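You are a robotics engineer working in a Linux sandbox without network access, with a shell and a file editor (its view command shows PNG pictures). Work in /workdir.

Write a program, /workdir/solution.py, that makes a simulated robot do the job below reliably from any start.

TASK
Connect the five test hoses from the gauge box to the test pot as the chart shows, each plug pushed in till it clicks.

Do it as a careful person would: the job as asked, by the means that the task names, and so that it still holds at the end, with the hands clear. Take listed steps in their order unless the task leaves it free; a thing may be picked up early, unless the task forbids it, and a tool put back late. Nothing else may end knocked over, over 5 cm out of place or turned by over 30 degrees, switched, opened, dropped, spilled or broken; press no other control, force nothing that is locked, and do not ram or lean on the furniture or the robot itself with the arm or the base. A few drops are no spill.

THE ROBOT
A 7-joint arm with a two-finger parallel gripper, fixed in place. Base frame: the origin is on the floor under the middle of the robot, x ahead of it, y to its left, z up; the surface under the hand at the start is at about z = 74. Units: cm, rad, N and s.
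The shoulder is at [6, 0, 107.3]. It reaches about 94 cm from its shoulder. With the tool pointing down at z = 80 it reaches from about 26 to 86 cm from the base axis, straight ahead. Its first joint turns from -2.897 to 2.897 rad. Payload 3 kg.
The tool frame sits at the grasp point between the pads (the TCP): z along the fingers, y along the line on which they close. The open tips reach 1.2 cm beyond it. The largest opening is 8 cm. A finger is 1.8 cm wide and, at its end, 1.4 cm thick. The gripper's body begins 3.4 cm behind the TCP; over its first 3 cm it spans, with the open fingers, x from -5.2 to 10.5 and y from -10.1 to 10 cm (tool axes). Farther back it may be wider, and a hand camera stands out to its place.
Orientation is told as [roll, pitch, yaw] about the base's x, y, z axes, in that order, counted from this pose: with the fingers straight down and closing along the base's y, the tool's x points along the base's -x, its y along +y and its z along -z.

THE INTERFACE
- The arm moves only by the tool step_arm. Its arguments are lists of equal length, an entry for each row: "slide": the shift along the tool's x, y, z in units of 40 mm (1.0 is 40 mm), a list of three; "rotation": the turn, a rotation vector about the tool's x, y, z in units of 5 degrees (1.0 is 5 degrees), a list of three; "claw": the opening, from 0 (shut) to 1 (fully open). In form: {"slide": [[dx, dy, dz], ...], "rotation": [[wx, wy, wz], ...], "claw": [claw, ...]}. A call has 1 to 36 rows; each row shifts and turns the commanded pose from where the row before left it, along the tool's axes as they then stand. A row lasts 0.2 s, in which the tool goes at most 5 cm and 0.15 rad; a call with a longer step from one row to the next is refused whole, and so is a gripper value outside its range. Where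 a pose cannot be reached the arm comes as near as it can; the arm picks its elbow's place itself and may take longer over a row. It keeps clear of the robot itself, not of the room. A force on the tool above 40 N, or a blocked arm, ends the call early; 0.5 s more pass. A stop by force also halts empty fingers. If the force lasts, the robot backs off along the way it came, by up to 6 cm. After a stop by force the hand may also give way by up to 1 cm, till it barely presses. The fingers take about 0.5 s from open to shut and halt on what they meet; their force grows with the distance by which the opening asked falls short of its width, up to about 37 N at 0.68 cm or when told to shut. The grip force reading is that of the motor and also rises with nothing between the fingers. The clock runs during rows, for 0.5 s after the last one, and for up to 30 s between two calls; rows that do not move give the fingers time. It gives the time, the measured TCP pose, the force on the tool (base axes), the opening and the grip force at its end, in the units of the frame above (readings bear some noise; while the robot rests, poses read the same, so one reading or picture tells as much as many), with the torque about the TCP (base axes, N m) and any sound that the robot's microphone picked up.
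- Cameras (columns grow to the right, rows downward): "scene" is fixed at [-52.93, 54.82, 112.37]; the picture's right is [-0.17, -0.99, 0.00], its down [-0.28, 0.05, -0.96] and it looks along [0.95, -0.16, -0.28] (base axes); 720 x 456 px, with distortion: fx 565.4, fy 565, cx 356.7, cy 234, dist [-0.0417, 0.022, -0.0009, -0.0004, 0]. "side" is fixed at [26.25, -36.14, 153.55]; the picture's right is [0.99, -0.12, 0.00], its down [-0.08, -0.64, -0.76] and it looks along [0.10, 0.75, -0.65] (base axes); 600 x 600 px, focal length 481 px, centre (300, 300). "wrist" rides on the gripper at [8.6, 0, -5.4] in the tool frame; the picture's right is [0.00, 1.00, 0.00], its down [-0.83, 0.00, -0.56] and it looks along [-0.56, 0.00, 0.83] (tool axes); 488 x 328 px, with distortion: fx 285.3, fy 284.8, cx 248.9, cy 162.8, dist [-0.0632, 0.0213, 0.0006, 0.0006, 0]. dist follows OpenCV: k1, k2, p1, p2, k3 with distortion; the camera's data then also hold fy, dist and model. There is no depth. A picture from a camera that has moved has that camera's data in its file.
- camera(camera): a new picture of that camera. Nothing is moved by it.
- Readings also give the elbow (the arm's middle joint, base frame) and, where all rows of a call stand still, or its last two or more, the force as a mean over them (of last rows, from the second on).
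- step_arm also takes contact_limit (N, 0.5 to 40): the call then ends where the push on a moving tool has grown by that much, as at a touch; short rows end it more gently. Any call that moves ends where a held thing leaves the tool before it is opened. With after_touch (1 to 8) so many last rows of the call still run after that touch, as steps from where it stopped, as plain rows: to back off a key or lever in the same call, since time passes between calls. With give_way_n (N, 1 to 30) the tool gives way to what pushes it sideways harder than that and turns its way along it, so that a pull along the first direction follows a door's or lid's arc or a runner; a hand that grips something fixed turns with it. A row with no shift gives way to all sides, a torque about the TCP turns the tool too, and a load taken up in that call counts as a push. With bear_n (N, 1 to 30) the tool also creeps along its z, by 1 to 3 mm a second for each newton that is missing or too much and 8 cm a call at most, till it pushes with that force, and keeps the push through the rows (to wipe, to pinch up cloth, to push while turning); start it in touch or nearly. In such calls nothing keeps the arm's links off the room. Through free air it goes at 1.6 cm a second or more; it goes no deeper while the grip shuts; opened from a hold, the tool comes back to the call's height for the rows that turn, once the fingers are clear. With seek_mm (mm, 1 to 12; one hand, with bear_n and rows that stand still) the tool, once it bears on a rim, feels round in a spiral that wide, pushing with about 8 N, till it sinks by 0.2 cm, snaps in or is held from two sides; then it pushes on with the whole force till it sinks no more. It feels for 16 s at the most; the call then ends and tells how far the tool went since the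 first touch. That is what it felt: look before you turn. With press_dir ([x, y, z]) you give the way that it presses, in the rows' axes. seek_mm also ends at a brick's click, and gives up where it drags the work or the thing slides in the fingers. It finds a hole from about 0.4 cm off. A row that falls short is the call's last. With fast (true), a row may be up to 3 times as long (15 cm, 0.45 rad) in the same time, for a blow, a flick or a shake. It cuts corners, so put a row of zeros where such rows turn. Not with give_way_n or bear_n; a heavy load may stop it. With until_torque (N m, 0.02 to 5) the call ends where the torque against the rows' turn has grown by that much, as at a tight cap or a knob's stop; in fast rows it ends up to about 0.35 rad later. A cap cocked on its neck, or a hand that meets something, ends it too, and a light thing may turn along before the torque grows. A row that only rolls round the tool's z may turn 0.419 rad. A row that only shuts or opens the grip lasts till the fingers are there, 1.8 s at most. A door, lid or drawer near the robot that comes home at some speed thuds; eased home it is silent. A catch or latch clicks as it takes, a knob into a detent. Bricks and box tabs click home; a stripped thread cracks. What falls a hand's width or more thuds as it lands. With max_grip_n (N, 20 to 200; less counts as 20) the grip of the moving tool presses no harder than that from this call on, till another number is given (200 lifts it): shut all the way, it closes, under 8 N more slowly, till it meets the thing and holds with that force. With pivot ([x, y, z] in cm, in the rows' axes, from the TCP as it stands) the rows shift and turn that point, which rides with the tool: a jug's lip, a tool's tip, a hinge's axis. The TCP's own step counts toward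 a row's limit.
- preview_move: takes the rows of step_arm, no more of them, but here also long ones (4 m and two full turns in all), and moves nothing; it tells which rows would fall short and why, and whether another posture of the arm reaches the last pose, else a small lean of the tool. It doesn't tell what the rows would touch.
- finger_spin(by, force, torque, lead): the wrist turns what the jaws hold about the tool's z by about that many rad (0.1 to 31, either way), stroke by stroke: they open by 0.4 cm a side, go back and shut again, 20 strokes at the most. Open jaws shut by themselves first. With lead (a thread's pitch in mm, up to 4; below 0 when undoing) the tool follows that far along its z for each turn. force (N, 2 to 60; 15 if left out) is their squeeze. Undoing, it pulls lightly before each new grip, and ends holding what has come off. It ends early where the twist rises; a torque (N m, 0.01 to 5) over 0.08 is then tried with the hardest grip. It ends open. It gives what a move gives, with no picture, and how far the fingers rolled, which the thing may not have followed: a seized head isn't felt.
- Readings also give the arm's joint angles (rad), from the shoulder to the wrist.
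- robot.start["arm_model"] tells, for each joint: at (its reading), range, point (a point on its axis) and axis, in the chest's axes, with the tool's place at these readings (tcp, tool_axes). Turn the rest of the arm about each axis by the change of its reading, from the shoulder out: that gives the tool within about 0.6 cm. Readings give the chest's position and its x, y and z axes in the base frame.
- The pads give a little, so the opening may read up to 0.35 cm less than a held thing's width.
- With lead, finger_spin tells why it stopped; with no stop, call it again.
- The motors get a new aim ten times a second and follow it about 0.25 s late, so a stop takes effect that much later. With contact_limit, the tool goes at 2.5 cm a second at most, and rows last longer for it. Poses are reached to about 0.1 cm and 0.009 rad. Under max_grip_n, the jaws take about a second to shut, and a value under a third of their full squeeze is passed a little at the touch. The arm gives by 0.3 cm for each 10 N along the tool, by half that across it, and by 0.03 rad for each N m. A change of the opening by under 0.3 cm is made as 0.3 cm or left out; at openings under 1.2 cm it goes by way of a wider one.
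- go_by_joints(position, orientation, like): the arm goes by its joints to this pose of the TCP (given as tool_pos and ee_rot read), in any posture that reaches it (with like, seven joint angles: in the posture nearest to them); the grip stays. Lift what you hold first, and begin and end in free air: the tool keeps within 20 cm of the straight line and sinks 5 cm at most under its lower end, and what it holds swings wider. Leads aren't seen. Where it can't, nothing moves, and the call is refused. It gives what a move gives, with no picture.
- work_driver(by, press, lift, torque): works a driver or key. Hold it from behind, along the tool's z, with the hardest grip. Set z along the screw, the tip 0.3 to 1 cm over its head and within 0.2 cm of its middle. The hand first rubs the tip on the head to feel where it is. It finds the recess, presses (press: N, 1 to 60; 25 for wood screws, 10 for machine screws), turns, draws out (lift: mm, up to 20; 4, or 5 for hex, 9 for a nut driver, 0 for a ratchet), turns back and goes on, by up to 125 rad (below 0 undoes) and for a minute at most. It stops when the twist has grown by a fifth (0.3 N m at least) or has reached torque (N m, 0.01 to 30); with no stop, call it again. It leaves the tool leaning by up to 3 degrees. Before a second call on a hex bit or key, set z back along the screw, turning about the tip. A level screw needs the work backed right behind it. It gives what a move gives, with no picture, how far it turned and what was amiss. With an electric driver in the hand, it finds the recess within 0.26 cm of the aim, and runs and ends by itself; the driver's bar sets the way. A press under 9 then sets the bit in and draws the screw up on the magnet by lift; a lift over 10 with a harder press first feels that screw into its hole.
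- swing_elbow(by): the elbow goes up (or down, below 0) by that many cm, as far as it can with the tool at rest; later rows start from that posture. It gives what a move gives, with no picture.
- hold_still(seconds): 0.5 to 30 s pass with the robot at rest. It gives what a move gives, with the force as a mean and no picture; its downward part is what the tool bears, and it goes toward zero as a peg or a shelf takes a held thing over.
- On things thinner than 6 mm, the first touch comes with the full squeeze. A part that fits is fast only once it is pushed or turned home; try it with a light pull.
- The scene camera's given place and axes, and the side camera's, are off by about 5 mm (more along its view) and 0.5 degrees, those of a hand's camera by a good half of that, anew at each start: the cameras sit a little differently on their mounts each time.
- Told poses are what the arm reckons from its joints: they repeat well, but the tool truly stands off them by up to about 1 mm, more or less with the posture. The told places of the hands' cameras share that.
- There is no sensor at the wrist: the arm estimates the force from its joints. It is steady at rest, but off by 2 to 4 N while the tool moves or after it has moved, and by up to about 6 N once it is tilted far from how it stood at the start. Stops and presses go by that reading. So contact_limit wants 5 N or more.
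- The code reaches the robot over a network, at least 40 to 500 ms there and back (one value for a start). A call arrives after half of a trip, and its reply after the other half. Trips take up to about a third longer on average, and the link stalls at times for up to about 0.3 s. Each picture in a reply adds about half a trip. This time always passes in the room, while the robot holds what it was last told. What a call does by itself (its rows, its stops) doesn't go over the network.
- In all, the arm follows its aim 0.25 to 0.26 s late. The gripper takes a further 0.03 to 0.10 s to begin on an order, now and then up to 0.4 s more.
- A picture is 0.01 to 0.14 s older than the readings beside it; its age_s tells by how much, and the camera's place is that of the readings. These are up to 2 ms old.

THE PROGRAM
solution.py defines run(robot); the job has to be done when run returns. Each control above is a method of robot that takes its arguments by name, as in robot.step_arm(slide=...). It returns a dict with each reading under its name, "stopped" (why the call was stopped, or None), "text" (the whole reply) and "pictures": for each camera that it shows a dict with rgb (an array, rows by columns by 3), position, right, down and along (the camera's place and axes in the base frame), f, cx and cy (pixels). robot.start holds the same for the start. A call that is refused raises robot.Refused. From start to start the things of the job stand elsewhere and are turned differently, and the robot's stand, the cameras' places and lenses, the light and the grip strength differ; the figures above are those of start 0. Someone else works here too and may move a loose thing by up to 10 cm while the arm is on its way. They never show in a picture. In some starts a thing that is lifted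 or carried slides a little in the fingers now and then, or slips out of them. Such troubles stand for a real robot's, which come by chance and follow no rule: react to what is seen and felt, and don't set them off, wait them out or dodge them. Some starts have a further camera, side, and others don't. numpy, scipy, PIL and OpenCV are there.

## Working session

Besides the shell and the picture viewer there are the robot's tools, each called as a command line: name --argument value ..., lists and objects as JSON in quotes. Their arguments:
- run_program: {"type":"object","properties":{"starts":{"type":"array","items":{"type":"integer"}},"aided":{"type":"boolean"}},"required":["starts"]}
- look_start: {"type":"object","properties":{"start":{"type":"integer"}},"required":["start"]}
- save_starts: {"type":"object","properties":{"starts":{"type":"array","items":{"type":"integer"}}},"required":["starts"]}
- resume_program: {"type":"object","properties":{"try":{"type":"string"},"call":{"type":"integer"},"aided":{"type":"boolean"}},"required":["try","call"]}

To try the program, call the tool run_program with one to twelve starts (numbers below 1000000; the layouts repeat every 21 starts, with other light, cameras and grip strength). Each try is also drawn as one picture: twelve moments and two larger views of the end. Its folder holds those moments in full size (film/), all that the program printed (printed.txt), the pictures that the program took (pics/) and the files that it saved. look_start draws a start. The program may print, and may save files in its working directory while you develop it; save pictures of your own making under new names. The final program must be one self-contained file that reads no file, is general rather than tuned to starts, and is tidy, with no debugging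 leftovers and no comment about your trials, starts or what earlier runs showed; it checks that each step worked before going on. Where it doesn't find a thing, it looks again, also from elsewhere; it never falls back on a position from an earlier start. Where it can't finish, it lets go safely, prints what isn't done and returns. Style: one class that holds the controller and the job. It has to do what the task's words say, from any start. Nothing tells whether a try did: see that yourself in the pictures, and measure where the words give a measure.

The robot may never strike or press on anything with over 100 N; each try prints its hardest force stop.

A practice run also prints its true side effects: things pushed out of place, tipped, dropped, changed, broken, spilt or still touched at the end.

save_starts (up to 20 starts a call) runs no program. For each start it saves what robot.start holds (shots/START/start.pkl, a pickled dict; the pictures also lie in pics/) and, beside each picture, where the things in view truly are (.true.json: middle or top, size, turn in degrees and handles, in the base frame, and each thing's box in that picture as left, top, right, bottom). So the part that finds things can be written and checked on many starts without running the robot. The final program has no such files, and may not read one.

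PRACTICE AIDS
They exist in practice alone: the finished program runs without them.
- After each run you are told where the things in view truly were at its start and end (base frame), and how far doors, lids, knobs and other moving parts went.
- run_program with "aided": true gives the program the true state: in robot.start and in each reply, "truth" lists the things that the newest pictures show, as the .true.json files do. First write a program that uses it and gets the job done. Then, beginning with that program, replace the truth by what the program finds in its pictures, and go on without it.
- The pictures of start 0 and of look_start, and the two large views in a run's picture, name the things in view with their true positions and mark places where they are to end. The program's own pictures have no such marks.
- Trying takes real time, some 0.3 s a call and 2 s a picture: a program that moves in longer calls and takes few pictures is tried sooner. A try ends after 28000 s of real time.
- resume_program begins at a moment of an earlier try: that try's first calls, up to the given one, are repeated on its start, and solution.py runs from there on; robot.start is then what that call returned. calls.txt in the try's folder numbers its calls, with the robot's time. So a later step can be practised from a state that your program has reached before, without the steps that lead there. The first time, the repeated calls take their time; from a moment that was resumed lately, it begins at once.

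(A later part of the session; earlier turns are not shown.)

```bash
cd /workdir && wc -l job.py vis.py dev.py && cat job.py
```

```text
  866 job.py
  495 vis.py
  113 dev.py
 1474 total


# Poses and the hand's shape

def tool_axes(yaw, tilt, roll=0.0):
    """The tool's axes when it faces along yaw with the fingers leaning forward by tilt and to the left by roll."""
    return Rotation.from_euler("ZYX", [yaw, -tilt, roll]).as_matrix() @ DOWN


def make_pose(position, yaw, tilt, roll=0.0):
    """A pose, with yaw unwound to where the wrist joint can follow it."""
    bearing = np.arctan2(position[1] - SHOULDER[1], position[0] - SHOULDER[0])
    return np.r_[position, bearing + wrap(yaw - bearing), tilt, roll]


def shifted(pose, shift):
    return pose + np.r_[shift, 0, 0, 0]


def raised(pose, height):
    return shifted(pose, max(height - pose[2], 0) * UP)


def in_reach(pose):
    """Whether the arm can take a pose without stretching out fully, folding up or overturning its wrist."""
    fingers = tool_axes(*pose[3:])[:, 2]
    wrist = pose[:3] - 20.7 * fingers - SHOULDER
    along = wrist @ fingers
    turn = pose[3] - np.arctan2(pose[1] - SHOULDER[1], pose[0] - SHOULDER[0])
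    stretch = np.hypot(np.linalg.norm(wrist - along * fingers) - 8.8 * np.cos(turn), along)
    return stretch < 69.5 and np.hypot(*wrist[:2]) > 22 and abs(turn) < 2.5


def grid_points(xs, ys, zs):
    return np.array(list(itertools.product(xs, ys, zs)), float)


def finger_points(opening, side):
    """The corners of one finger in the tool frame."""
    return np.r_[grid_points([-0.9, 0.9], side * (opening / 2 + np.array([0, 1.4])), [1.2]),
                 grid_points([-1.2, 1.2], side * (opening / 2 + np.array([0, 2.8])), [-3.4])]


def hand_points(opening):
    """Points on the underside of the fingers, the hand, its camera and the wrist, in the tool frame."""
    across = np.linspace(-10.4, 10.4, 21)
    turn = np.linspace(0, 2 * np.pi, 24)
    return np.r_[finger_points(opening, 1), finger_points(opening, -1), grid_points([-0.9, 0.9], [0], [1.2]),
                 grid_points(np.linspace(-2.3, 2.3, 5), across, [-3.4]), grid_points([-3.3, 3.3], across, [-5.4, -8]),
                 grid_points([-5.2], np.linspace(-4, 4, 7), [-5.2, -8]),
                 grid_points([7.5, 9.5, 11.5], [-1.6, 0, 1.6], [-4.8]),
                 np.c_[9 * np.cos(turn), 9 * np.sin(turn), np.full(24, -11.5)]]


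def box_frame(box):
    """The foot of the middle of a box's face, and its inward, leftward and upward axes as rows."""
    return np.r_[box.middle[:2], TABLE], np.array([heading(box.heading), leftward(box.heading), UP])


class Trouble(Exception):
    """A step that did not work."""


def cheapest(grips):
    if not grips:
        raise Trouble("neither the plug nor its hose can be gripped")
    return min(grips, key=lambda grip: grip.cost)


class HoseJob:
    """Finds the boxes, reads the chart and plugs in one hose end after the other."""

    def __init__(self, robot):
        self.robot = robot
        self.mount = np.zeros(6)  # the wrist camera's mounting error
        self.boxes = {}
        self.chart = {}  # colour -> box -> port
        self.seated = set()  # (colour, box) of the plugs that are in
        self.loose = []  # the plugs on the table, as last seen
        self.setbacks = collections.Counter()  # by colour, since its last plug went in
        self.misses = []  # poses at which a grip failed
        self.snagged = set()  # colours that are to be carried wide round the other hoses
        self.searched = 0  # how many plugs the last survey left unfound
        self.strictness = 1.0  # how fully a plug has to show
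        self.rest = None  # where the held thing can be laid down
        self.clicked = False
        self.opening = 8.0
        self.read(robot.start, resync=True)

    # Arm

    def read(self, reply, resync):
        """Takes in a reply; with resync, the next move is reckoned from the measured pose."""
        self.reply = reply
        self.position = np.array(reply["tool_pos"], float)
        self.force = np.array(reply["ft_force"], float)
        self.clicked |= any(sound in str(reply.get("heard", "")) for sound in ("snap", "click"))
        if resync:
            roll, pitch, yaw = reply["ee_rot"]
            self.pose, self.axes = make_pose(self.position, yaw, -pitch, roll), tool_axes(yaw, -pitch, roll)

    def line(self, waypoints, pace):
        """Poses from the commanded one through the waypoints, at most pace cm apart."""
        poses = [self.pose]
        for goal in waypoints:
            change = goal - poses[-1]
            count = int(np.ceil(max(np.linalg.norm(change[:3]) / pace, np.linalg.norm(change[3:]) / 0.14, 1e-6)))
            poses.extend(np.linspace(poses[-1], goal, count + 1)[1:])
        return poses[1:]

    def move(self, *waypoints, pace=4.5, rest=0, **options):
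        """Moves through the waypoints. Returns whether it got to the last one."""
        poses = self.line(waypoints, pace)
        poses += [poses[-1] if poses else self.pose] * rest
        for first in range(0, len(poses), 36):
            slides, turns = [], []
            for pose in poses[first:first + 36]:
                axes = tool_axes(*pose[3:])
                slides.append(((pose[:3] - self.pose[:3]) @ self.axes / 4).tolist())
                turns.append((Rotation.from_matrix(self.axes.T @ axes).as_rotvec() / np.radians(5)).tolist())
                self.pose, self.axes = pose, axes
            reply = self.robot.step_arm(slide=slides, rotation=turns, claw=[self.opening / 8] * len(slides), **options)
            short = bool(reply["stopped"]) or np.linalg.norm(reply["tool_pos"] - self.pose[:3]) > 1.2
            self.read(reply, resync=short or "bear_n" in options)
            if short:
                return False
        return True

    def set_fingers(self, opening):
        self.opening = opening
        self.move(rest=1)

    def solids(self):
        """The boxes and the seated plugs, each as a box's frame and two opposite corners in it."""
        for name, box in self.boxes.items():
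            yield box, BLOCKS[name]
            yield box, TOWERS[name]
        for colour, name in self.seated:
            left = (2 - self.chart[colour][name]) * PITCH
            yield self.boxes[name], ((-4.9, left - 0.85, PORT_HEIGHT - 0.85), (0, left + 0.85, PORT_HEIGHT + 0.85))

    def clearance(self, poses, opening, held=()):
        """The least distance of the hand, and of points held in it, from what stands on the table."""
        shape = np.array([*hand_points(opening), *held])
        points = np.concatenate([pose[:3] + shape @ tool_axes(*pose[3:]).T for pose in poses])
        least = np.inf
        for box, (low, high) in [*self.solids(), *((box, BACKGROUND) for box in self.boxes.values())]:
            origin, axes = box_frame(box)
            local = (points - origin) @ axes.T
            outside = np.maximum(np.maximum(np.r_[low[:2], -TABLE] - local, local - high), 0)
            least = min(least, np.linalg.norm(outside, axis=1).min())
        return least

    def route(self, waypoints, held=(), lowest=CARRY_HEIGHT):
        """The way up, and on over the waypoints, at the lowest height that is clear."""
        for height in lowest + np.arange(0, 25, 2.0):
            way = [raised(pose, height) for pose in (self.pose, *waypoints)]
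            poses = [pose for a, b in zip(way, way[1:]) for pose in np.linspace(a, b, 25)]
            if self.clearance(poses, self.opening, held) > 0.8:
                return way
        raise Trouble("there is no clear way")

    def travel(self, goal):
        """Takes the empty hand to a pose in free air."""
        for limit in (0.9, 0.0):
            self.untwist(limit)
            if self.move(*self.route([goal]), goal, rest=1):
                return self.read(self.reply, resync=True)
            if "force" in str(self.reply["stopped"]):
                break
        raise Trouble("the arm was held up on its way")

    def untwist(self, limit):
        """Swings the elbow back into the arm's plane, high over the table, once it has wandered so far aside."""
        if abs(self.reply["joint angles"][2]) < limit:
            return
        bearing = np.arctan2(self.pose[1] - SHOULDER[1], self.pose[0] - SHOULDER[0])
        high = np.r_[SHOULDER[:2] + 48 * heading(bearing)[:2], TABLE + 30, self.pose[3], 0, 0]
        if not self.move(raised(self.pose, TABLE + 18), high) and "force" in str(self.reply["stopped"]):
            raise Trouble("the arm was held up on its way")
        try:
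            reply = self.robot.go_by_joints(position=high[:3].tolist(), orientation=[0, 0, float(wrap(high[3]))],
                                            like=[bearing, -0.1, 0, 2.3, 0, 0.95, bearing - high[3]])
            self.read(reply, resync=True)
        except self.robot.Refused:
            self.read(self.robot.swing_elbow(by=20), resync=True)

    # Looking

    def picture(self):
        return remount(make_view(self.robot.camera(camera="wrist")["pictures"]["wrist"]), self.mount)

    def look(self, target, height, slant, yaw, aside=0.0):
        """A picture of the target from so high over it, slanting forward, or more so if that pose can't be had."""
        for extra in np.arange(0, 0.7, 0.05):
            angle = min(slant + extra, 1.35)
            tilt = angle + 0.1 - CAMERA_TILT
            camera = target + height * (UP - np.tan(angle) * heading(yaw)) + aside
            pose = make_pose(camera - tool_axes(yaw, tilt) @ CAMERA_PLACE, yaw, tilt)
            if in_reach(pose) and pose[2] > CARRY_HEIGHT - 3 and self.clearance([pose], self.opening) > 1:
                self.travel(pose)
                return self.picture()
        raise Trouble("a place can't be looked at")

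    def paint(self, view, pose, solids):
        """Adds colour maps to a view taken at a pose, less the fingers and the given solids."""
        view.maps = colour_maps(view)
        for side in (1, -1):
            corners = finger_points(self.opening, side)
            hide(view, pose[:3] + (corners + 0.3 * np.sign(corners - corners.mean(0))) @ tool_axes(*pose[3:]).T)
        for box, (low, high) in solids:
            origin, axes = box_frame(box)
            hide(view, origin + grid_points(*np.transpose([low, high]) + [-0.15, 0.15]) @ axes)
        return view

    def look_at_table(self, target, height, slant, yaw, aside=0.0):
        return self.paint(self.look(target, height, slant, yaw, aside), self.pose, self.solids())

    def look_closely(self, target, angle):
        """Two close pictures of something that lies along angle, from either side of it."""
        across = 4.5 * leftward(angle) * np.sign((self.position - target) @ leftward(angle))
        return [self.look_at_table(target, 18, 0.2, self.bench.heading, aside) for aside in (across, -across)]

    @property
    def bench(self):
        """The middle and heading of the two boxes' faces taken together."""
        gauge, pot = self.boxes["gauge box"], self.boxes["test pot"]
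        angle = gauge.heading + wrap(pot.heading - gauge.heading) / 2
        return Record(middle=(gauge.middle + pot.middle) / 2, heading=angle)

    def spot(self, forward, left, height=0.0):
        """The point so far forward of the boxes' faces, to the left of the gap between them and over the table."""
        origin, axes = box_frame(self.bench)
        return origin + np.array([forward, left, height]) @ axes

    def on_bench(self, point):
        """How far a point is forward of the boxes' faces and to the left of the gap between them."""
        origin, axes = box_frame(self.bench)
        return axes[:2] @ (point - origin)

    # Boxes and chart

    def rough_boxes(self):
        """Yields guesses of the port rows: from the first pictures, then from a sweep of the hand's camera."""
        for picture in sorted(self.robot.start["pictures"].items(), reverse=True):
            yield from find_port_rows(make_view(picture[1])).items()
        for bearing in (0.6, 0.0, 1.2, -0.6, -1.2):
            yield from find_port_rows(self.look(68 * heading(bearing) + TABLE * UP, 36, 0.75, bearing)).items()

    def look_at_box(self, name, middle, angle):
        """The box, found in a frontal picture of where it is thought to be, or None."""
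        for height in (20, 28):
            box = find_port_rows(self.look(middle, height, 0.85, angle)).get(name)
            if box:
                return box
        return None

    def find_boxes(self):
        for name, guess in self.rough_boxes():
            other, side = ("test pot", -1) if name == "gauge box" else ("gauge box", 1)
            first = self.look_at_box(name, guess.middle, guess.heading)
            for left in (28 * side, -28 * side) if first else ():
                second = self.look_at_box(other, first.middle + left * leftward(first.heading), first.heading)
                if second:
                    self.boxes = {other: second, name: first}
                    return
        raise Trouble("the gauge box and the test pot weren't found")

    def measure_boxes(self):
        """Measures the ports and the camera's mounting error from close by. Returns the ports' labels."""
        views = {name: [self.look(box.middle, BOX_VIEW + 2 * abs(turn), 0.85, box.heading + turn)
                        for turn in (0.5, 0, -0.5)] for name, box in self.boxes.items()}
        for search in (1.4, 0.5):
            sightings = [(view, name, measure_rings(view, box, search))
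                         for name, box in self.boxes.items() for view in views[name]]
            if min(len(rings) for _, _, rings in sightings) < 2:
                raise Trouble("the ports don't show clearly")
            self.mount, errors = adjust_boxes(self.boxes, sightings)
        if errors.std() > 1:
            raise Trouble("the pictures of the ports don't agree")
        for name, box in self.boxes.items():
            box.signs = top_strip(views[name][1], box)
        return {name: port_labels(views[name][1], box) for name, box in self.boxes.items()}

    def check_box(self, name):
        """Whether a box still stands where it did and holds its plugs. Takes note of any change."""
        box, farther, unchanged = self.boxes[name], 0, True
        for _ in range(5):
            view = self.look(box.middle, BOX_VIEW + farther, 0.85, box.heading)
            found = follow_box(view, box)
            if found.score < 0.55:
                farther += 8
            elif np.abs(port_points(found) - port_points(box)).max() > 0.2 + 0.01 * farther:
                box.middle, box.heading, farther, unchanged = found.middle, found.heading, 0, False
            else:
                free = [port for port, _ in measure_rings(view, box, 0.4)]
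                lost = {(colour, name) for colour, ports in self.chart.items() if ports[name] in free} & self.seated
                self.seated -= lost
                return unchanged and not lost
        raise Trouble(f"the {name} wasn't found again")

    def study_chart(self, labels):
        for left, height, slant in ((8, 12, 1.25), (8, 18, 1.15), (-4, 14, 1.25), (20, 14, 1.25), (0, 12, 1.35)):
< truncated lines 309-603 >
        """The way for a held plug to over a pose: low if that is near, else over the other hoses or wide round them."""
        places = [self.on_bench(pose[:3]) for pose in (self.pose, goal)]
        low, high = sorted(left for _, left in places)
        nose = [np.array([-4.6, side, 2.0]) for side in (-0.75, 0.75)]

        def held_back(pose, distance):
            return shifted(pose, -max(self.on_bench(pose[:3])[0] + distance, 0) * heading(self.bench.heading))

        if high - low < 12 and not wide:
            crosses = any(low - 2 < self.port_places(colour)[name] < high + 2 for colour, name in self.seated)
            return self.route([goal], nose, CARRY_HEIGHT - (0 if crosses else 2.5))
        swing = [held_back(pose, 18) for pose in np.linspace(self.pose, goal, 5)[1:-1]] if wide else []
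        return self.route([held_back(self.pose, 9), *swing, held_back(goal, 9), goal], nose, CARRY_HEIGHT - 3 * wide)

    def carry(self, grip, name):
        """Brings the held plug to just before its port. A hose that snags takes the other way next time."""
        goal = self.seat_pose(grip, name, -1.6)
        arrived = self.move(*self.way_to(goal, grip.colour in self.snagged), goal, pace=1.0, rest=2, contact_limit=11)
        self.check_hold(grip)
        if not arrived and not self.move(*self.way_to(goal), goal, pace=0.4, rest=2, contact_limit=7):
            self.snagged ^= {grip.colour}
            raise Trouble("the plug was held up on its way")
        self.read(self.reply, resync=True)

    def push_home(self, grip, name):
        """Feels for the port, pushes until the plug clicks, rocking it if it sticks, and tries it with a light pull."""
        inward = heading(self.boxes[name].heading)
        mouth = self.seat_pose(grip, name, 0)
        free, self.clicked = self.force, False

        def depth(point):
            return (point[:3] - mouth[:3]) @ inward

        def press():
            while not self.clicked and depth(self.pose) < SEAT_DEPTH + 1.0:
                lacking = 26 - (free - self.force) @ inward
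                if lacking < 1 or not self.move(shifted(self.pose, np.clip(lacking / 60, 0.13, 0.35) * inward), rest=1):
                    break
            self.check_hold(grip)

        self.move(shifted(mouth, -0.8 * inward), shifted(mouth, 0.65 * inward), pace=0.2, rest=2, contact_limit=14)
        if depth(self.position) > 0.17:
            press()
        if depth(self.position) < 0.33 and not self.clicked:
            self.move(make_pose(self.position - 0.15 * inward, *mouth[3:]))
            self.move(rest=5, bear_n=14, seek_mm=6, press_dir=(inward @ self.axes).tolist())
            press()
        arm = (grip.drop * UP - grip.lead * inward) @ tool_axes(*mouth[3:])
        for yaw, tilt in ROCKING:
            if self.clicked or depth(self.position) > SEAT_DEPTH + 0.5:
                break
            tip = self.position + (depth(self.pose) - depth(self.position)) * inward - self.axes @ arm
            angles = mouth[3:] + (yaw, tilt, 0)
            self.move(np.r_[tip + tool_axes(*angles) @ arm, angles], rest=1)
            press()
        home = depth(self.position)
        self.move(make_pose(self.position - 0.26 * inward, *self.pose[3:]), pace=0.15, rest=1)
        if not self.clicked or depth(self.position) < home - 0.2:
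            self.move(shifted(self.pose, -2.8 * inward), pace=0.3, contact_limit=28)
            raise Trouble("the plug didn't click home")
        self.move(make_pose(self.position, *self.pose[3:]))

    # Drawing a plug into the open

    def grips_across(self, views, part, flips=(0, np.pi), rolls=(0,)):
        """The grips on a part of a hose: a point, its heading, its width and how far it is behind the plug's middle."""
        grips = []
        for flip, skew, tilt in itertools.product(flips, (0, 0.4, -0.4, 0.7, -0.7), (0.05, 0.25)):
            opening = GRIP_OPENING + (1 + part.width) * abs(skew)
            for roll in rolls:
                lowest = TABLE + 1.4 + 0.7 * tilt + (opening / 2 + 0.7) * abs(roll)
                pose = raised(make_pose(part.point, part.angle + flip + skew, tilt, roll), lowest)
                if self.has_room(pose, opening):
                    grip = Record(**vars(part), pose=pose, opening=opening, flip=flip,
                                  lead=PLUG_NOSE + part.behind, drop=0.0)
                    grip.cost = abs(part.behind) + 2 * flip + 2 * abs(skew) + 8 * tilt + 60 * self.clutter(views, grip)
                    grips.append(grip)
                    break
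        return grips

    def body_grips(self, plug, views):
        """The grips that serve to lay a plug down elsewhere."""
        parts = [Record(colour=plug.colour, width=PLUG_WIDTH, behind=behind, angle=plug.heading,
                        point=plug.centre - behind * plug.axis + 0.25 * UP) for behind in (1.2, 0.5, -0.2, -0.9)]
        return [grip for part in parts for grip in self.grips_across(views, part, flips=(0,), rolls=(0, 0.08, -0.08))]

    def grips_along(self, views, parts, flips=(0, np.pi)):
        return [grip for part in parts for grip in self.grips_across(views, part, flips)
                if self.clearance([grip.pose], grip.opening) > 1]

    def hose_grips(self, plug, views):
        """The grips along a plug's hose. A half hidden plug may have been seen the wrong way round."""
        traces = [trace_hose(views, plug, plug.heading + flip) for flip in (0, np.pi)]
        trace = max(traces, key=lambda trace: min(len(trace), 6))
        parts = [Record(colour=plug.colour, width=HOSE_WIDTH, behind=behind, angle=angle, point=point, start=None)
                 for behind, (point, angle) in enumerate(trace[1:], 5)]
        return self.grips_along(views, parts)

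    def hauling_grips(self, colour, views):
        """The grips along a hose that is followed from its seated plug's boot, or else from its foremost point."""
        origin, axes = box_frame(self.bench)
        grid = np.broadcast_arrays(np.arange(EDGE + 1, -1, 0.25)[:, None], np.arange(-50, 50, 0.25), 0.5)
        floor = origin + np.dstack(grid) @ axes
        shown = hose_likeness(views[:3], colour, floor) > 0.5
        boots = [self.port(colour, name) - 5 * heading(box.heading)
                 for name, box in self.boxes.items() if (colour, name) in self.seated]
        for start in boots or floor[8:][largest_blot(shown[8:])][-1:]:
            flood = list(flood_hose(shown, floor, start))
            last, _, end = max(flood, key=lambda part: part[2], default=(start, 0, 0))
            hangs = self.on_bench(last)[0] < EDGE + 3
            parts = [Record(colour=colour, width=HOSE_WIDTH, behind=end - far + 5 * hangs, angle=angle, point=point,
                            start=start, slack=far + 3 if boots else np.inf, hangs=hangs)
                     for point, angle, far in flood if far >= 8 * len(boots)]
            flips = (np.pi,) if hangs else (0, np.pi)
            return self.grips_along(views, [part for part in parts if part.behind >= 5], flips)
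        return []

    def inspect_hose(self, rough):
        """The best grip on a hose near a roughly known one, from close by."""
        close, grips = self.look_closely(rough.point, rough.angle), []
        for shift in (0, 1.5, -1.5):
            point, angle, score = fit_hose(close, rough.colour, rough.point - shift * heading(rough.angle), rough.angle)
            part = Record(colour=rough.colour, width=HOSE_WIDTH, behind=rough.behind + shift, angle=angle, point=point)
            if score >= 0.4 and part.behind >= 5:
                grips += [grip for grip in self.grips_across(close, part, (rough.flip,)) if grip.cost < rough.cost + 12]
        if not grips:
            self.misses.append(rough.pose)
            raise Trouble("the hose doesn't lie free where it was seen")
        return cheapest(grips)

    def free_place(self, colour, point, views):
        """A place for a plug in the open: near a point, within easy reach of its hose, safe from the table's edge."""
        here = self.on_bench(point)
        anchors = [left for name, left in self.port_places(colour).items() if (colour, name) in self.seated]
        plugs = [self.on_bench(plug.centre) for plug in self.loose if plug.colour == colour]
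        twins = sorted(plugs, key=lambda plug: np.linalg.norm(plug - here))[1:]
        others = {other: self.open_ends(other) for other in self.chart if other != colour}
        patch = grid_points(np.arange(-4, 4.1, 0.3), np.arange(-4, 4.1, 0.3), [0.5])

        def cost(place):
            laid = Record(centre=self.spot(*place), heading=self.bench.heading)
            busy = sum(hose_likeness(views, other, laid.centre + patch).mean() for other in others)
            burial = sum(self.burial(other, name, len(ends) == 1, laid)
                         for other, ends in others.items() for name in ends)
            apart = [(place[1] - anchor) * np.sign(here[1] - anchor) for anchor in anchors]
            strain = sum(max(12 - gap, gap - self.span(colour), 0) for gap in apart)
            tangle = sum(max(6 - abs(place[1] - left), 0) + 2 * ((place[1] - left) * (here[1] - left) < 0)
                         for _, left in twins)
            overhang = max(EDGE - place[0] + 0.8 * self.span(colour) - 10, 0)
            way = np.linalg.norm(place - here)
            return 40 * busy + 0.4 * (burial + strain) + 0.7 * (tangle + overhang) + 0.15 * way + max(6 - way, 0)

        lefts = np.clip(here[1] + np.arange(-15, 16, 3), -38, 38)
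        return min((np.array([forward, left]) for forward in (-12, -15, -18) for left in lefts), key=cost)

    def find_rest(self, grip, views):
        """Picks a free place near the hand at which the held plug can be laid down, facing the boxes."""
        forward, left = self.free_place(grip.colour, self.position, views)
        pose = make_pose(self.spot(forward - 1, left, 1.5), self.bench.heading, 0.12)
        if self.has_room(pose):
            self.rest = pose

    def drag(self, grip, goal, turn):
        """Takes a hose and draws it low over the table toward a point, turning the hand as far as there is room."""
        self.take(grip)
        ways = [self.line([raised(self.pose, goal[2]), np.r_[goal, grip.pose[3] + share * turn, 0.05, 0]], 1.0)
                for share in (1, 0.5, 0)]
        way = max((list(itertools.takewhile(self.has_room, way)) for way in ways), key=len)
        if not way or not self.move(*way, np.r_[way[-1][:2], TABLE + 1.8, way[-1][3:]], contact_limit=10):
            self.misses.append(grip.pose)
        self.shed()

    def pull_clear(self, plug, grip, views):
        """Draws a plug into the open in front of the boxes, by its hose."""
        forward, left = self.free_place(plug.colour, plug.centre, views)
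        turn = np.clip(wrap(self.bench.heading + grip.flip - grip.pose[3]), -1.5, 1.5)
        self.drag(grip, self.spot(max(forward - 1 - grip.behind, -24), left, 3.0), turn)

    def haul_in(self, rough):
        """Draws a hose's loose end out from where it is hidden or can't be reached, without straining a seated end."""
        grip, self.searched = self.inspect_hose(rough), 0
        if rough.hangs:
            return self.hoist(grip, self.on_bench(rough.start)[1], min(rough.slack - 6, 19))
        onward = grip.point + 12 * heading(grip.angle)

        def cost(place):
            hauled = min(np.linalg.norm(place - onward) - 12, max(grip.behind + 3, 14))
            strain = max(np.linalg.norm(place - rough.start) - rough.slack, 0)
            return 3 * strain - hauled + 0.4 * np.linalg.norm(place - grip.point) + 0.25 * self.on_bench(place)[0]

        places = [self.spot(forward, left, 3.0) for forward in range(-24, -9, 2) for left in range(-38, 39, 2)]
        self.drag(grip, min(places, key=cost), 0)

    def hoist(self, grip, left, radius):
        """Lifts a hose that hangs off the table in an arc over the boxes and lays it down to one side."""
        def pose(forward, aside, height):
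            point = self.spot(forward, left + aside * np.sign(left), height)
            poses = [make_pose(point, self.bench.heading, tilt) for tilt in np.arange(0.1, 0.9, 0.1)]
            return next(filter(in_reach, poses), poses[-1])

        self.take(grip)
        self.creep(raised(self.pose, CARRY_HEIGHT))
        self.creep(pose(0.6 * radius - 6, 0, PORT_HEIGHT + 0.8 * radius))
        self.creep(pose(-8, 0.6 * radius, PORT_HEIGHT + 0.6 * radius))
        self.creep(pose(-10, 0.9 * radius, 2.5))
        self.shed()

    # The job

    def work(self):
        """Connects one hose end, or else moves a plug so that this can be done."""
        views = self.survey()
        if not self.loose:
            colour = min(filter(self.open_ends, self.chart), key=lambda colour: self.setbacks[colour])
            self.setbacks[colour] += 1
            self.strictness = max(self.strictness - 0.2, 0.5)
            return self.haul_in(cheapest(self.hauling_grips(colour, views)))
        plug, name = self.choose(views)
        closes = len(self.open_ends(plug.colour)) == 1
        in_the_way = [other for other in self.loose if other.colour != plug.colour
                      and self.burial(plug.colour, name, closes, other) > self.detour(other)]
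        if in_the_way:
            plug, name = in_the_way[0], None
        elif not self.check_box(name):
            return
        try:
            self.connect(plug, name, views)
        except Trouble as trouble:
            self.setbacks[plug.colour] += 1
            raise Trouble(f"{plug.colour} hose: {trouble}")

    def connect_all(self):
        """Works until all plugs are in and a look at both boxes bears that out."""
        doubtful = False
        for _ in range(ROUNDS):
            try:
                if doubtful or self.complete():
                    doubtful = False
                    for name in self.boxes:
                        self.check_box(name)
                    if self.complete():
                        return
                self.work()
            except (Trouble, self.robot.Refused) as trouble:
                print(f"Trying again: {trouble}.")
                self.read(self.reply, resync=True)
                self.put_down()
                doubtful = True

    def complete(self):
        return len(self.seated) == 2 * len(self.chart)

    def run(self):
        try:
            self.prepare()
            self.connect_all()
            self.travel(make_pose(self.spot(-16, 0, 30), self.bench.heading, -0.2))
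        except (Trouble, self.robot.Refused) as trouble:
            print(f"Stopped: {trouble}.")
        if not self.chart:
            print("Not done: no hose is connected.")
        for colour in self.chart or ():
            for name in self.open_ends(colour):
                print(f"Not done: the {colour} hose isn't connected to the {name}.")


def run(robot):
    HoseJob(robot).run()
```

```bash
cd /workdir && cat t30.py && cat build.sh && cat res.py && cat off.py && ls
```

```text
# offline: depth of the seated plugs in the box pictures
from off import *
import sys
def depth(view,box,port,colour):
    inward=heading(box.heading); P=port_points(box)[port]
    d,s,z=(a.ravel() for a in np.meshgrid(np.arange(0.2,1.8,0.05),np.arange(-0.15,0.16,0.075),[0.0]))
    parts=plug_likeness(view,colour,P+np.outer(d-PLUG_NOSE,inward)+np.outer(s,leftward(box.heading))+np.outer(z,UP),inward)
    k=(parts@PART_WEIGHTS).argmax(); return d[k],(parts@PART_WEIGHTS)[k]
def scan(run,last=True):
    o=Off(run); j=o.j; txt=open(o.d+'/log.txt').read(); out=[]
    for name in j.boxes:
        M=list(re.finditer(r'BOX\w* '+name+r'.*seated (\[.*\]) pic (\d+)',txt))
        for m in M[-1:] if last else M:
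            v=o.view(int(m[2])); v.maps=colour_maps(v)
            for c in j.chart:
                if j.chart[c][name] in eval(m[1]): out.append((run,name,c,int(m[2]),*depth(v,j.boxes[name],j.chart[c][name],c)))
    return out
if __name__=='__main__':
    print([(r[3],round(r[4],2)) for r in scan('026_start422',False) if r[1:3]==('gauge box','yellow')])
    R=[r for d in sorted(glob.glob('runs/019_*')+glob.glob('runs/02[01346]_*')) for r in scan(d[5:])]
    pickle.dump(R,open('tmp/depths.pkl','wb'))
    for n in ('gauge box','test pot'):
        for c in ('red','yellow','blue','green','black'):
            a=np.array([r[4:] for r in R if r[1:3]==(n,c)]); print(n,c,len(a),np.round(np.percentile(a[:,0],[0,3,50,97,100]),2),'score',np.round(np.percentile(a[:,1],[0,50]),2))
cat vis.py job.py dev.py > solution.py && python -m py_compile solution.py && python -m pyflakes vis.py 2>/dev/null; cat vis.py job.py > main.py
# python res.py run:round:more[:snagged] ...  -> embeds states in solution.py, prints the call numbers
import sys,re,pickle,base64,zlib,numpy as np
blobs=[]
for a in sys.argv[1:]:
    run,k,more,*sn=a.split(':'); k=int(k); S=pickle.load(open(f'runs/{run}/state.pkl','rb'))
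    head='WORK'.join(open(f'runs/{run}/log.txt').read().split('WORK')[:k+1])
    seated={(m[1],m[2]) for m in re.finditer(r'  PUSH (\w+) (gauge box|test pot) (.*)',head) if '*' in m[3]}
    m=list(re.finditer(r'#(\d+) t\S+ n\d+ (?:\{.*?\})? (\[.*?\])',head))[-1]
    T=dict(pos=eval(m[2]),boxes={n:{a:(np.round(b,3).astype(float).round(3).tolist() if a=='signs' else b.tolist() if isinstance(b,np.ndarray) else float(b)) for a,b in vars(v).items()} for n,v in S['boxes'].items()},mount=S['mount'].tolist(),chart=S['chart'],seated=seated,snagged=set(sn),more=float(more))
    blobs.append(base64.b64encode(zlib.compress(pickle.dumps(T))).decode()); print(run,'call',m[1],T['pos'],len(seated))
s=open('solution.py').read().replace('RESUME=[]','RESUME='+repr(blobs)); open('solution.py','w').write(s)
# offline: rebuild the job's state at a round of an earlier run
import pickle,glob,os,json,re,time
from PIL import Image
exec(open('main.py').read())
class Fake:
    def __init__(s): s.start=dict(tool_pos=[40,30,100],ft_force=[0,0,0],ee_rot=[0,0,0])
class Off:
    def __init__(s,run):
        s.d=d=glob.glob(f'runs/{run}')[0]; S=pickle.load(open(d+'/state.pkl','rb'))
        s.F=sorted(glob.glob(d+'/pics/*_wrist.png'),key=lambda f:int(os.path.basename(f).split('_')[0]))
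        j=s.j=HoseJob(Fake()); j.boxes=S['boxes']; j.mount=S['mount']; j.chart=S['chart']
        s.rounds=[r.split('\n') for r in open(d+'/log.txt').read().split('WORK')[1:]]
    def view(s,n):
        j=s.j; p=json.load(open(s.F[n][:-4]+'.json')); p['rgb']=np.array(Image.open(s.F[n]).convert('RGB')); v=remount(make_view(p),j.mount)
        place,ax=v.told; y=ax[:,0]; yaw=np.arctan2(-y[0],y[1]); tilt=np.arctan2(ax[:,2]@heading(yaw),-ax[2,2])-CAMERA_TILT
        j.opening=2.6
        return j.paint(v,np.r_[place-tool_axes(yaw,tilt)@CAMERA_PLACE,yaw,tilt],j.solids())
    def at(s,k):
        j=s.j; j.seated=set()
        for r in s.rounds[:k]:
            for l in r:
                m=re.match(r'  PUSH (\w+) (gauge box|test pot) (.*)',l)
                if m and '*' in m[3]: j.seated.add((m[1],m[2]))
        L=s.rounds[k]; n=int(L[0].split()[-1]); cnt=int(next(l for l in L if 'SURVEY' in l).split()[2])
        it=iter(range(n+1,n+cnt+1)); j.untwist=lambda x:None; last=[0]
        def look(*a):
            last[0]=next(it,last[0]); return s.view(last[0])
        j.look_at_table=look; j.searched=0
        s.pics=[int(l.split()[-1]) for l in L if re.search(r'picture \d+$',l)][cnt:]
        return j.survey()
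def tag(j,p): f,l=j.on_bench(p.centre); return f'{p.colour[:3]}({f:.0f},{l:.0f})'
__pycache__
base.py
build.sh
cam.py
cl.py
clean_025.py
collect.py
dev.py
dr.py
held.py
job.py
job_011.py
job_012.py
job_013.py
job_016.py
job_017.py
job_018.py
job_019.py
job_020.py
job_021.py
job_023.py
job_024.py
job_025.py
lay.py
lg.sh
lg2.sh
lr.sh
m1.py
m2.py
m3.py
main.py
main_024.py
mont.py
off.py
pf.py
pics
pm.py
pu.py
pv.py
res.py
runs
shots
sm.py
solution.py
st.py
start0
sv.py
sv2.py
t1.py
t10.py
t11.py
t12.py
t13.py
t14.py
t15.py
t16.py
t17.py
t18.py
t19.py
t2.py
t20.py
t21.py
t22.py
t23.py
t24.py
t25.py
t26.py
t27.py
t28.py
t29.py
t3.py
t30.py
t4.py
t5.py
t6.py
t7.py
t8.py
t9.py
tidy.py
tmp
top.py
tr.py
vis.py
vis_011.py
vis_012.py
vis_013.py
vis_016.py
vis_017.py
vis_018.py
vis_019.py
vis_020.py
vis_021.py
vis_023.py
vis_024.py
vis_025.py
```

```bash
cd /workdir && sed -n 305,606p job.py
```

```text
            self.chart = read_chart(view, self.bench.heading, labels)
            if self.chart:
                return
        raise Trouble("the chart couldn't be read")

    def prepare(self):
        for attempt in range(3):
            try:
                self.boxes = {}
                self.find_boxes()
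                return self.study_chart(self.measure_boxes())
            except Trouble:
                if attempt == 2:
                    raise

    # Choosing

    def open_ends(self, colour):
        return [name for name in self.chart[colour] if (colour, name) not in self.seated]

    def port(self, colour, name):
        return port_points(self.boxes[name])[self.chart[colour][name]]

    def survey(self):
        """Finds the loose plugs of all hoses. Returns the pictures that it took."""
        self.untwist(0.5)
        side = 1 if self.on_bench(self.position)[1] > 0 else -1
        wide = [(-5, 30 * side, 36), (-13, 0, 36), (-5, -30 * side, 36)]
        close = [(6, -36 * side, 24), (-12, -14 * side, 24), (-12, 14 * side, 24), (6, 36 * side, 24),
                 (-22, 36 * side, 30), (-22, -36 * side, 30)]
        views, seen = [], []
        for forward, left, height in wide + close:
            try:
                views.append(self.look_at_table(self.spot(forward, left), height, 0.2, self.bench.heading))
            except Trouble:
                if views:
                    continue
                raise
            for colour in filter(self.open_ends, self.chart):
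                seen += find_plugs(views[-1], colour, self.strictness)
            plugs = []
            for plug in sorted(seen, key=lambda plug: -plug.score):
                twins = [other for other in plugs if other.colour == plug.colour]
                if (EDGE < self.on_bench(plug.centre)[0] < 20 and len(twins) < len(self.open_ends(plug.colour))
                        and all(np.linalg.norm(plug.centre - twin.centre) > 1.6 for twin in twins)):
                    plugs.append(plug)
            missing = 2 * len(self.chart) - len(self.seated) - len(plugs)
            if len(views) >= len(wide) and plugs and (not missing or self.searched >= missing):
                break
        self.loose, self.searched = plugs, missing
        return views

    def port_places(self, colour):
        """How far to the left a hose's two ports are, by box."""
        return {name: self.on_bench(self.port(colour, name))[1] for name in self.chart[colour]}

    def span(self, colour):
        return np.ptp(list(self.port_places(colour).values()))

    def burial(self, colour, name, closes, plug):
        """How badly a hose that goes to a box hems in or covers a loose plug; closes: its other end is in."""
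        ends, (forward, left) = self.port_places(colour), self.on_bench(plug.centre)
        apart, between = abs(left - ends[name]), min(ends.values()) - 3 < left < max(ends.values()) + 3
        crosswise = abs(np.sin(plug.heading - self.bench.heading))
        hemmed_in = smooth_step(forward + 3 * crosswise, -8.5, -4.5) * (apart < 12 and forward < 3)
        covered = smooth_step(-apart, -5.0, -2.5) * smooth_step(forward, -19, -11) * (forward < 0)
        under_arc = smooth_step(forward + 0.6 * self.span(colour), -4, 1) * (closes and between)
        return 2.5 * hemmed_in + 8 * covered + 8 * under_arc

    def detour(self, plug):
        """The burial beyond which a plug is rather laid aside first."""
        return 3.5 + 10 * self.setbacks[plug.colour]

    def drawback(self, plug, name, other, closes):
        """What speaks against taking a plug to a box while another lies loose."""
        start, goal = self.on_bench(plug.centre)[1], self.port_places(plug.colour)[name]
        if other is plug:
            return 0.03 * abs(start - goal)
        left, span = self.on_bench(other.centre)[1], self.span(plug.colour)
        burial, crossed = self.burial(plug.colour, name, closes, other), (left - start) * (left - goal) < 0
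        if other.colour == plug.colour:
            dragged, cramped = max(abs(left - goal) - span - 4, 0), max(14 - abs(left - goal), 0)
            return burial + 0.2 * dragged + (1.0 if crossed else 0.15) * cramped + 4 * crossed
        twins = [self.on_bench(twin.centre)[1] for twin in self.loose
                 if twin.colour == plug.colour and twin is not plug]
        far_ends = [sum(self.port_places(plug.colour).values()) - goal] if closes else twins
        swept = crossed and any((left - start) * (left - end) < 0 for end in far_ends)
        jostled = not closes and any(abs(gap) < 14 and abs(gap) - 1 < (left - goal) * np.sign(gap) < 21
                                     for gap in np.array(twins) - goal)
        wider = span > self.span(other.colour) + 3
        return min(burial, self.detour(other)) + (2 + closes) * crossed + 5 * swept + 1.5 * jostled + 0.3 * wider

    def choose(self, views):
        """The plug to take next and the box that it goes to: the first move of the best order of all that are left."""
        plugs = self.loose

        @functools.cache
        def drawback(k, name, other, closes):
            return self.drawback(plugs[k], name, plugs[other], closes)

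        @functools.cache
        def orders(loose, ends):
            costs = {}
            for k, (colour, name) in itertools.product(sorted(loose), sorted(ends)):
                if colour == plugs[k].colour:
                    closes = sum(end[0] == colour for end in ends) == 1
                    later = min(orders(loose - {k}, ends - {(colour, name)}).values(), default=0)
                    costs[k, name] = 0.95 * later + sum(drawback(k, name, other, closes) for other in loose)
            return costs

        def effort(k, name):
            grips = self.plug_grips(plugs[k], name, views)
            return (min(grips[0].cost, 4) if grips else 4) / 2 + self.setbacks[plugs[k].colour] ** 2 / 2

        open_ends = frozenset((colour, name) for colour in self.chart for name in self.open_ends(colour))
        costs = orders(frozenset(range(len(plugs))), open_ends)
        k, name = min(costs, key=lambda move: costs[move] + effort(*move))
        return plugs[k], name

    # Gripping. A grip's lead and drop tell how far the plug's tip is ahead of and below the grasp point.

    def seat_pose(self, grip, name, depth):
        """The pose at which the held plug's tip is so deep in its port."""
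        angle = self.boxes[name].heading
        position = self.port(grip.colour, name) + (depth - grip.lead) * heading(angle) + grip.drop * UP
        return make_pose(position, angle, grip.lean)

    def plug_grips(self, plug, name, views):
        """The grips with which the hand can both take the plug and push it home, the best first."""
        grips = []
        above = np.cross(plug.axis, leftward(plug.heading))
        for offset, lean in itertools.product((-0.8, -0.4, -1.2, -1.5, 0.0), (0.12, 0.2, 0.04, 0.28)):
            grip = Record(colour=plug.colour, width=PLUG_WIDTH, lean=lean,
                          lead=PLUG_NOSE - offset, drop=0.66 + 0.4 * lean)
            home = self.seat_pose(grip, name, SEAT_DEPTH)
            tilt = lean + np.arcsin(plug.axis[2])
            if not (-0.3 < tilt < 0.32 and in_reach(home) and self.clearance([home], GRIP_OPENING) > 0.25):
                continue
            for skew in (0, 0.2, -0.2, 0.4, -0.4, 0.6, -0.6):
                grip.pose = make_pose(plug.centre + offset * plug.axis + grip.drop * above, plug.heading + skew, tilt)
                grip.opening = GRIP_OPENING + 2.6 * abs(skew)
                if self.has_room(grip.pose, grip.opening):
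                    grip.clutter = self.clutter(views, grip)
                    grip.cost = abs(offset + 0.8) + 6 * abs(lean - 0.1) + 2 * abs(skew) + 20 * grip.clutter
                    grips.append(grip)
                    break
        return sorted(grips, key=lambda grip: grip.cost)

    def has_room(self, pose, opening=GRIP_OPENING):
        return in_reach(pose) and self.clearance([pose], opening) > 0.4

    def crowding(self, views, pose, xs, ys, colours, lowest=0.0):
        """How surely hoses of these colours show over a grid of points at the finger tips, from so high over them."""
        views = sorted(views, key=lambda view: np.abs(project(view, pose[:3]) / view.matrix[:2, 2] - 1).max())[:2]
        tips = pose[:3] + grid_points(xs, ys, [1.0]) @ tool_axes(*pose[3:]).T
        column = tips[:, None] + np.outer(np.arange(lowest, 4, 0.4), UP)
        shown = [np.min([sample(view.maps[colour], project(view, column), outside=1.0) for view in views], axis=0)
                 for colour in colours]
        return smooth_step(np.max(shown, axis=(0, 2)), 0.5, 0.9).reshape(len(xs), len(ys))

    def clutter(self, views, grip):
        """How much of other hoses and plugs lies under or between the fingers; a failed grip there counts too."""
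        inner, outer = grip.opening / 2 - 0.15, grip.opening / 2 + 1.4
        across = np.linspace(inner, outer, 5)
        under = self.crowding(views, grip.pose, np.linspace(-1, 1, 6), np.r_[-across, across], self.chart)
        others = set(self.chart) - {grip.colour}
        gap = np.linspace(-inner, inner, 13)
        between = self.crowding(views, grip.pose, np.linspace(-0.6, 0.6, 4), gap, others, grip.width - 0.3)
        noses = np.reshape([plug.centre + 2.5 * plug.axis - grip.pose[:3] for plug in self.loose], (-1, 3))
        nose_caught = np.any((np.abs(noses @ tool_axes(*grip.pose[3:]))[:, :2] < (1.5, outer + 0.4)).all(1))
        near = 1.5 if grip.width == PLUG_WIDTH else 2.5
        misses = sum(np.linalg.norm(miss[:2] - grip.pose[:2]) < near for miss in self.misses)
        return under.mean() + 0.25 * between.max(1).mean() + 0.2 * nose_caught + 0.15 * misses

    def take(self, grip):
        """Comes down on a plug or hose and shuts the fingers; checks that they hold it."""
        self.opening = grip.opening
        self.travel(shifted(grip.pose, 4.5 * UP))
        self.move(grip.pose, pace=0.5, contact_limit=10) or self.move(grip.pose, pace=0.15, contact_limit=10)
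        self.rest = grip.pose
        if self.position[2] < grip.pose[2] + 0.42:
            self.set_fingers(0.0)
        if not self.holds(grip):
            self.misses.append(grip.pose)
            raise Trouble("the fingers didn't get hold of it")

    def holds(self, grip):
        return abs(self.reply["opening"] - grip.width) <= 0.22

    def check_hold(self, grip):
        if not self.holds(grip):
            raise Trouble("the plug slipped out of the fingers")

    def let_go(self):
        """Opens the fingers and lifts the hand; if a hose hangs on a finger, gives slack and slips out sideways."""
        if self.opening == 0:
            self.set_fingers(GRIP_OPENING - 0.2)
        high = max(TABLE + 27, self.pose[2] + 3)
        for left in (0, 4, -8, 12, -16, 8, 0):
            if self.move(raised(self.pose, high), pace=0.75, contact_limit=8):
                return
            aside = left * leftward(self.pose[3])
            for drop in (8, 6, 4, 2, 0):
                low = shifted(self.pose, -drop * UP)
                if low[2] > TABLE + 2 and self.clearance(np.linspace(low, shifted(low, aside), 9), 8.0) > 0.3:
                    self.move(low, pace=0.5, contact_limit=12)
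                    self.set_fingers(8.0)
                    self.move(shifted(self.pose, aside), pace=0.5, contact_limit=10)
                    break

    def shed(self):
        """Lets go of something loose. The fingers open wide just over it, since its hose may wedge it between them."""
        if self.opening == 0:
            self.set_fingers(GRIP_OPENING - 0.2)
            self.move(raised(self.pose, TABLE + 4.3), pace=0.75, contact_limit=8)
            openings = (wide for wide in (8.0, 6.0, 4.0) if self.clearance([self.pose], wide) > 0.3)
            self.set_fingers(next(openings, self.opening))
        self.let_go()

    def creep(self, goal):
        """Moves toward a pose as far as there is room and nothing resists."""
        self.move(*itertools.takewhile(self.has_room, self.line([goal], 0.5)), contact_limit=8)

    def put_down(self):
        """Lays what is held at its resting place, or slides it toward there if it is held back, and lets go."""
        if self.opening == 0 and self.reply["opening"] > 0.15:
            if np.linalg.norm(self.pose[:2] - self.rest[:2]) > 1:
                with contextlib.suppress(Trouble):
                    self.move(*self.way_to(self.rest), pace=1.0, contact_limit=11)
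            self.creep(np.r_[self.pose[:2], self.rest[2] + 0.3, self.pose[3:]])
            if np.linalg.norm(self.pose[:2] - self.rest[:2]) > 6:
                self.creep(np.r_[self.rest[:2], self.pose[2:]])
        self.shed()

    # Plugging

    def inspect(self, plug):
        """The pose of a plug from close by, and the pictures."""
        views = self.look_closely(plug.centre, plug.heading)
        starts = [other for view in views for other in find_plugs(view, plug.colour)] + [plug]
        fits = [fit_plug(views, plug.colour, other.centre + lift * UP, other.heading)
                for other in starts if np.linalg.norm(other.centre - plug.centre) < 3 for lift in (0, 1)]
        plug = max(fits, key=lambda fit: fit.score - 0.02 * fit.centre[2])
        if plug.centre[2] < TABLE + PLUG_RADIUS + 0.21:
            plug.centre[2], plug.axis = TABLE + PLUG_RADIUS, heading(plug.heading)
        return plug, views

    def connect(self, plug, name, views):
        """Takes a loose plug to the named box; into the open if none is named or if it can't be gripped well."""
        grips = []
        if self.body_grips(plug, views) or name and self.plug_grips(plug, name, views):
            found, close = self.inspect(plug)
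            if found.score >= 0.5:
                for grip in self.plug_grips(found, name, close) if name else ():
                    if grip.clutter < 0.05:
                        self.pick_up(grip, close)
                        return self.plug_in(grip, name, views)
                grips = self.body_grips(found, close)
            elif self.setbacks[plug.colour] < 1:
                raise Trouble("the plug is no longer where it was seen")
        self.setbacks[plug.colour] += 0.4
        grips += self.hose_grips(plug, views)
        if all(grip.cost > 25 for grip in grips):
            grips += self.hauling_grips(plug.colour, views)
        grip = cheapest(grips)
        if grip.width == PLUG_WIDTH:
            self.pick_up(grip, close)
            self.find_rest(grip, views)
            self.put_down()
            if np.linalg.norm(self.pose[:2] - grip.pose[:2]) < 2:
                self.misses.append(grip.pose)
        elif grip.start is None:
            self.pull_clear(plug, self.inspect_hose(grip), views)
        else:
            self.haul_in(grip)

    def plug_in(self, grip, name, views):
        self.carry(grip, name)
        self.find_rest(grip, views)
        self.push_home(grip, name)
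        self.seated.add((grip.colour, name))
        self.setbacks[grip.colour], self.strictness = 0, 1.0
        self.let_go()

    def pick_up(self, grip, views):
        """Grips a plug; if a hose lies across its nose, draws it out backward from under that."""
        self.take(grip)
        grip.drop += self.position[2] - grip.pose[2]
        out = shifted(make_pose(self.position, *grip.pose[3:]), 0.3 * UP - grip.lead * heading(grip.pose[3]))
        beside = self.crowding(views, grip.pose, np.linspace(-grip.lead, -1, 12), [-1.5, 1.5], self.chart)
        if beside.max(0).min() > 0.5 and self.has_room(out, PLUG_WIDTH):
            self.move(out, pace=0.5, contact_limit=8)

    def way_to(self, goal, wide=False):
        """The way for a held plug to over a pose: low if that is near, else over the other hoses or wide round them."""
        places = [self.on_bench(pose[:3]) for pose in (self.pose, goal)]
        low, high = sorted(left for _, left in places)
        nose = [np.array([-4.6, side, 2.0]) for side in (-0.75, 0.75)]

        def held_back(pose, distance):
            return shifted(pose, -max(self.on_bench(pose[:3])[0] + distance, 0) * heading(self.bench.heading))
```

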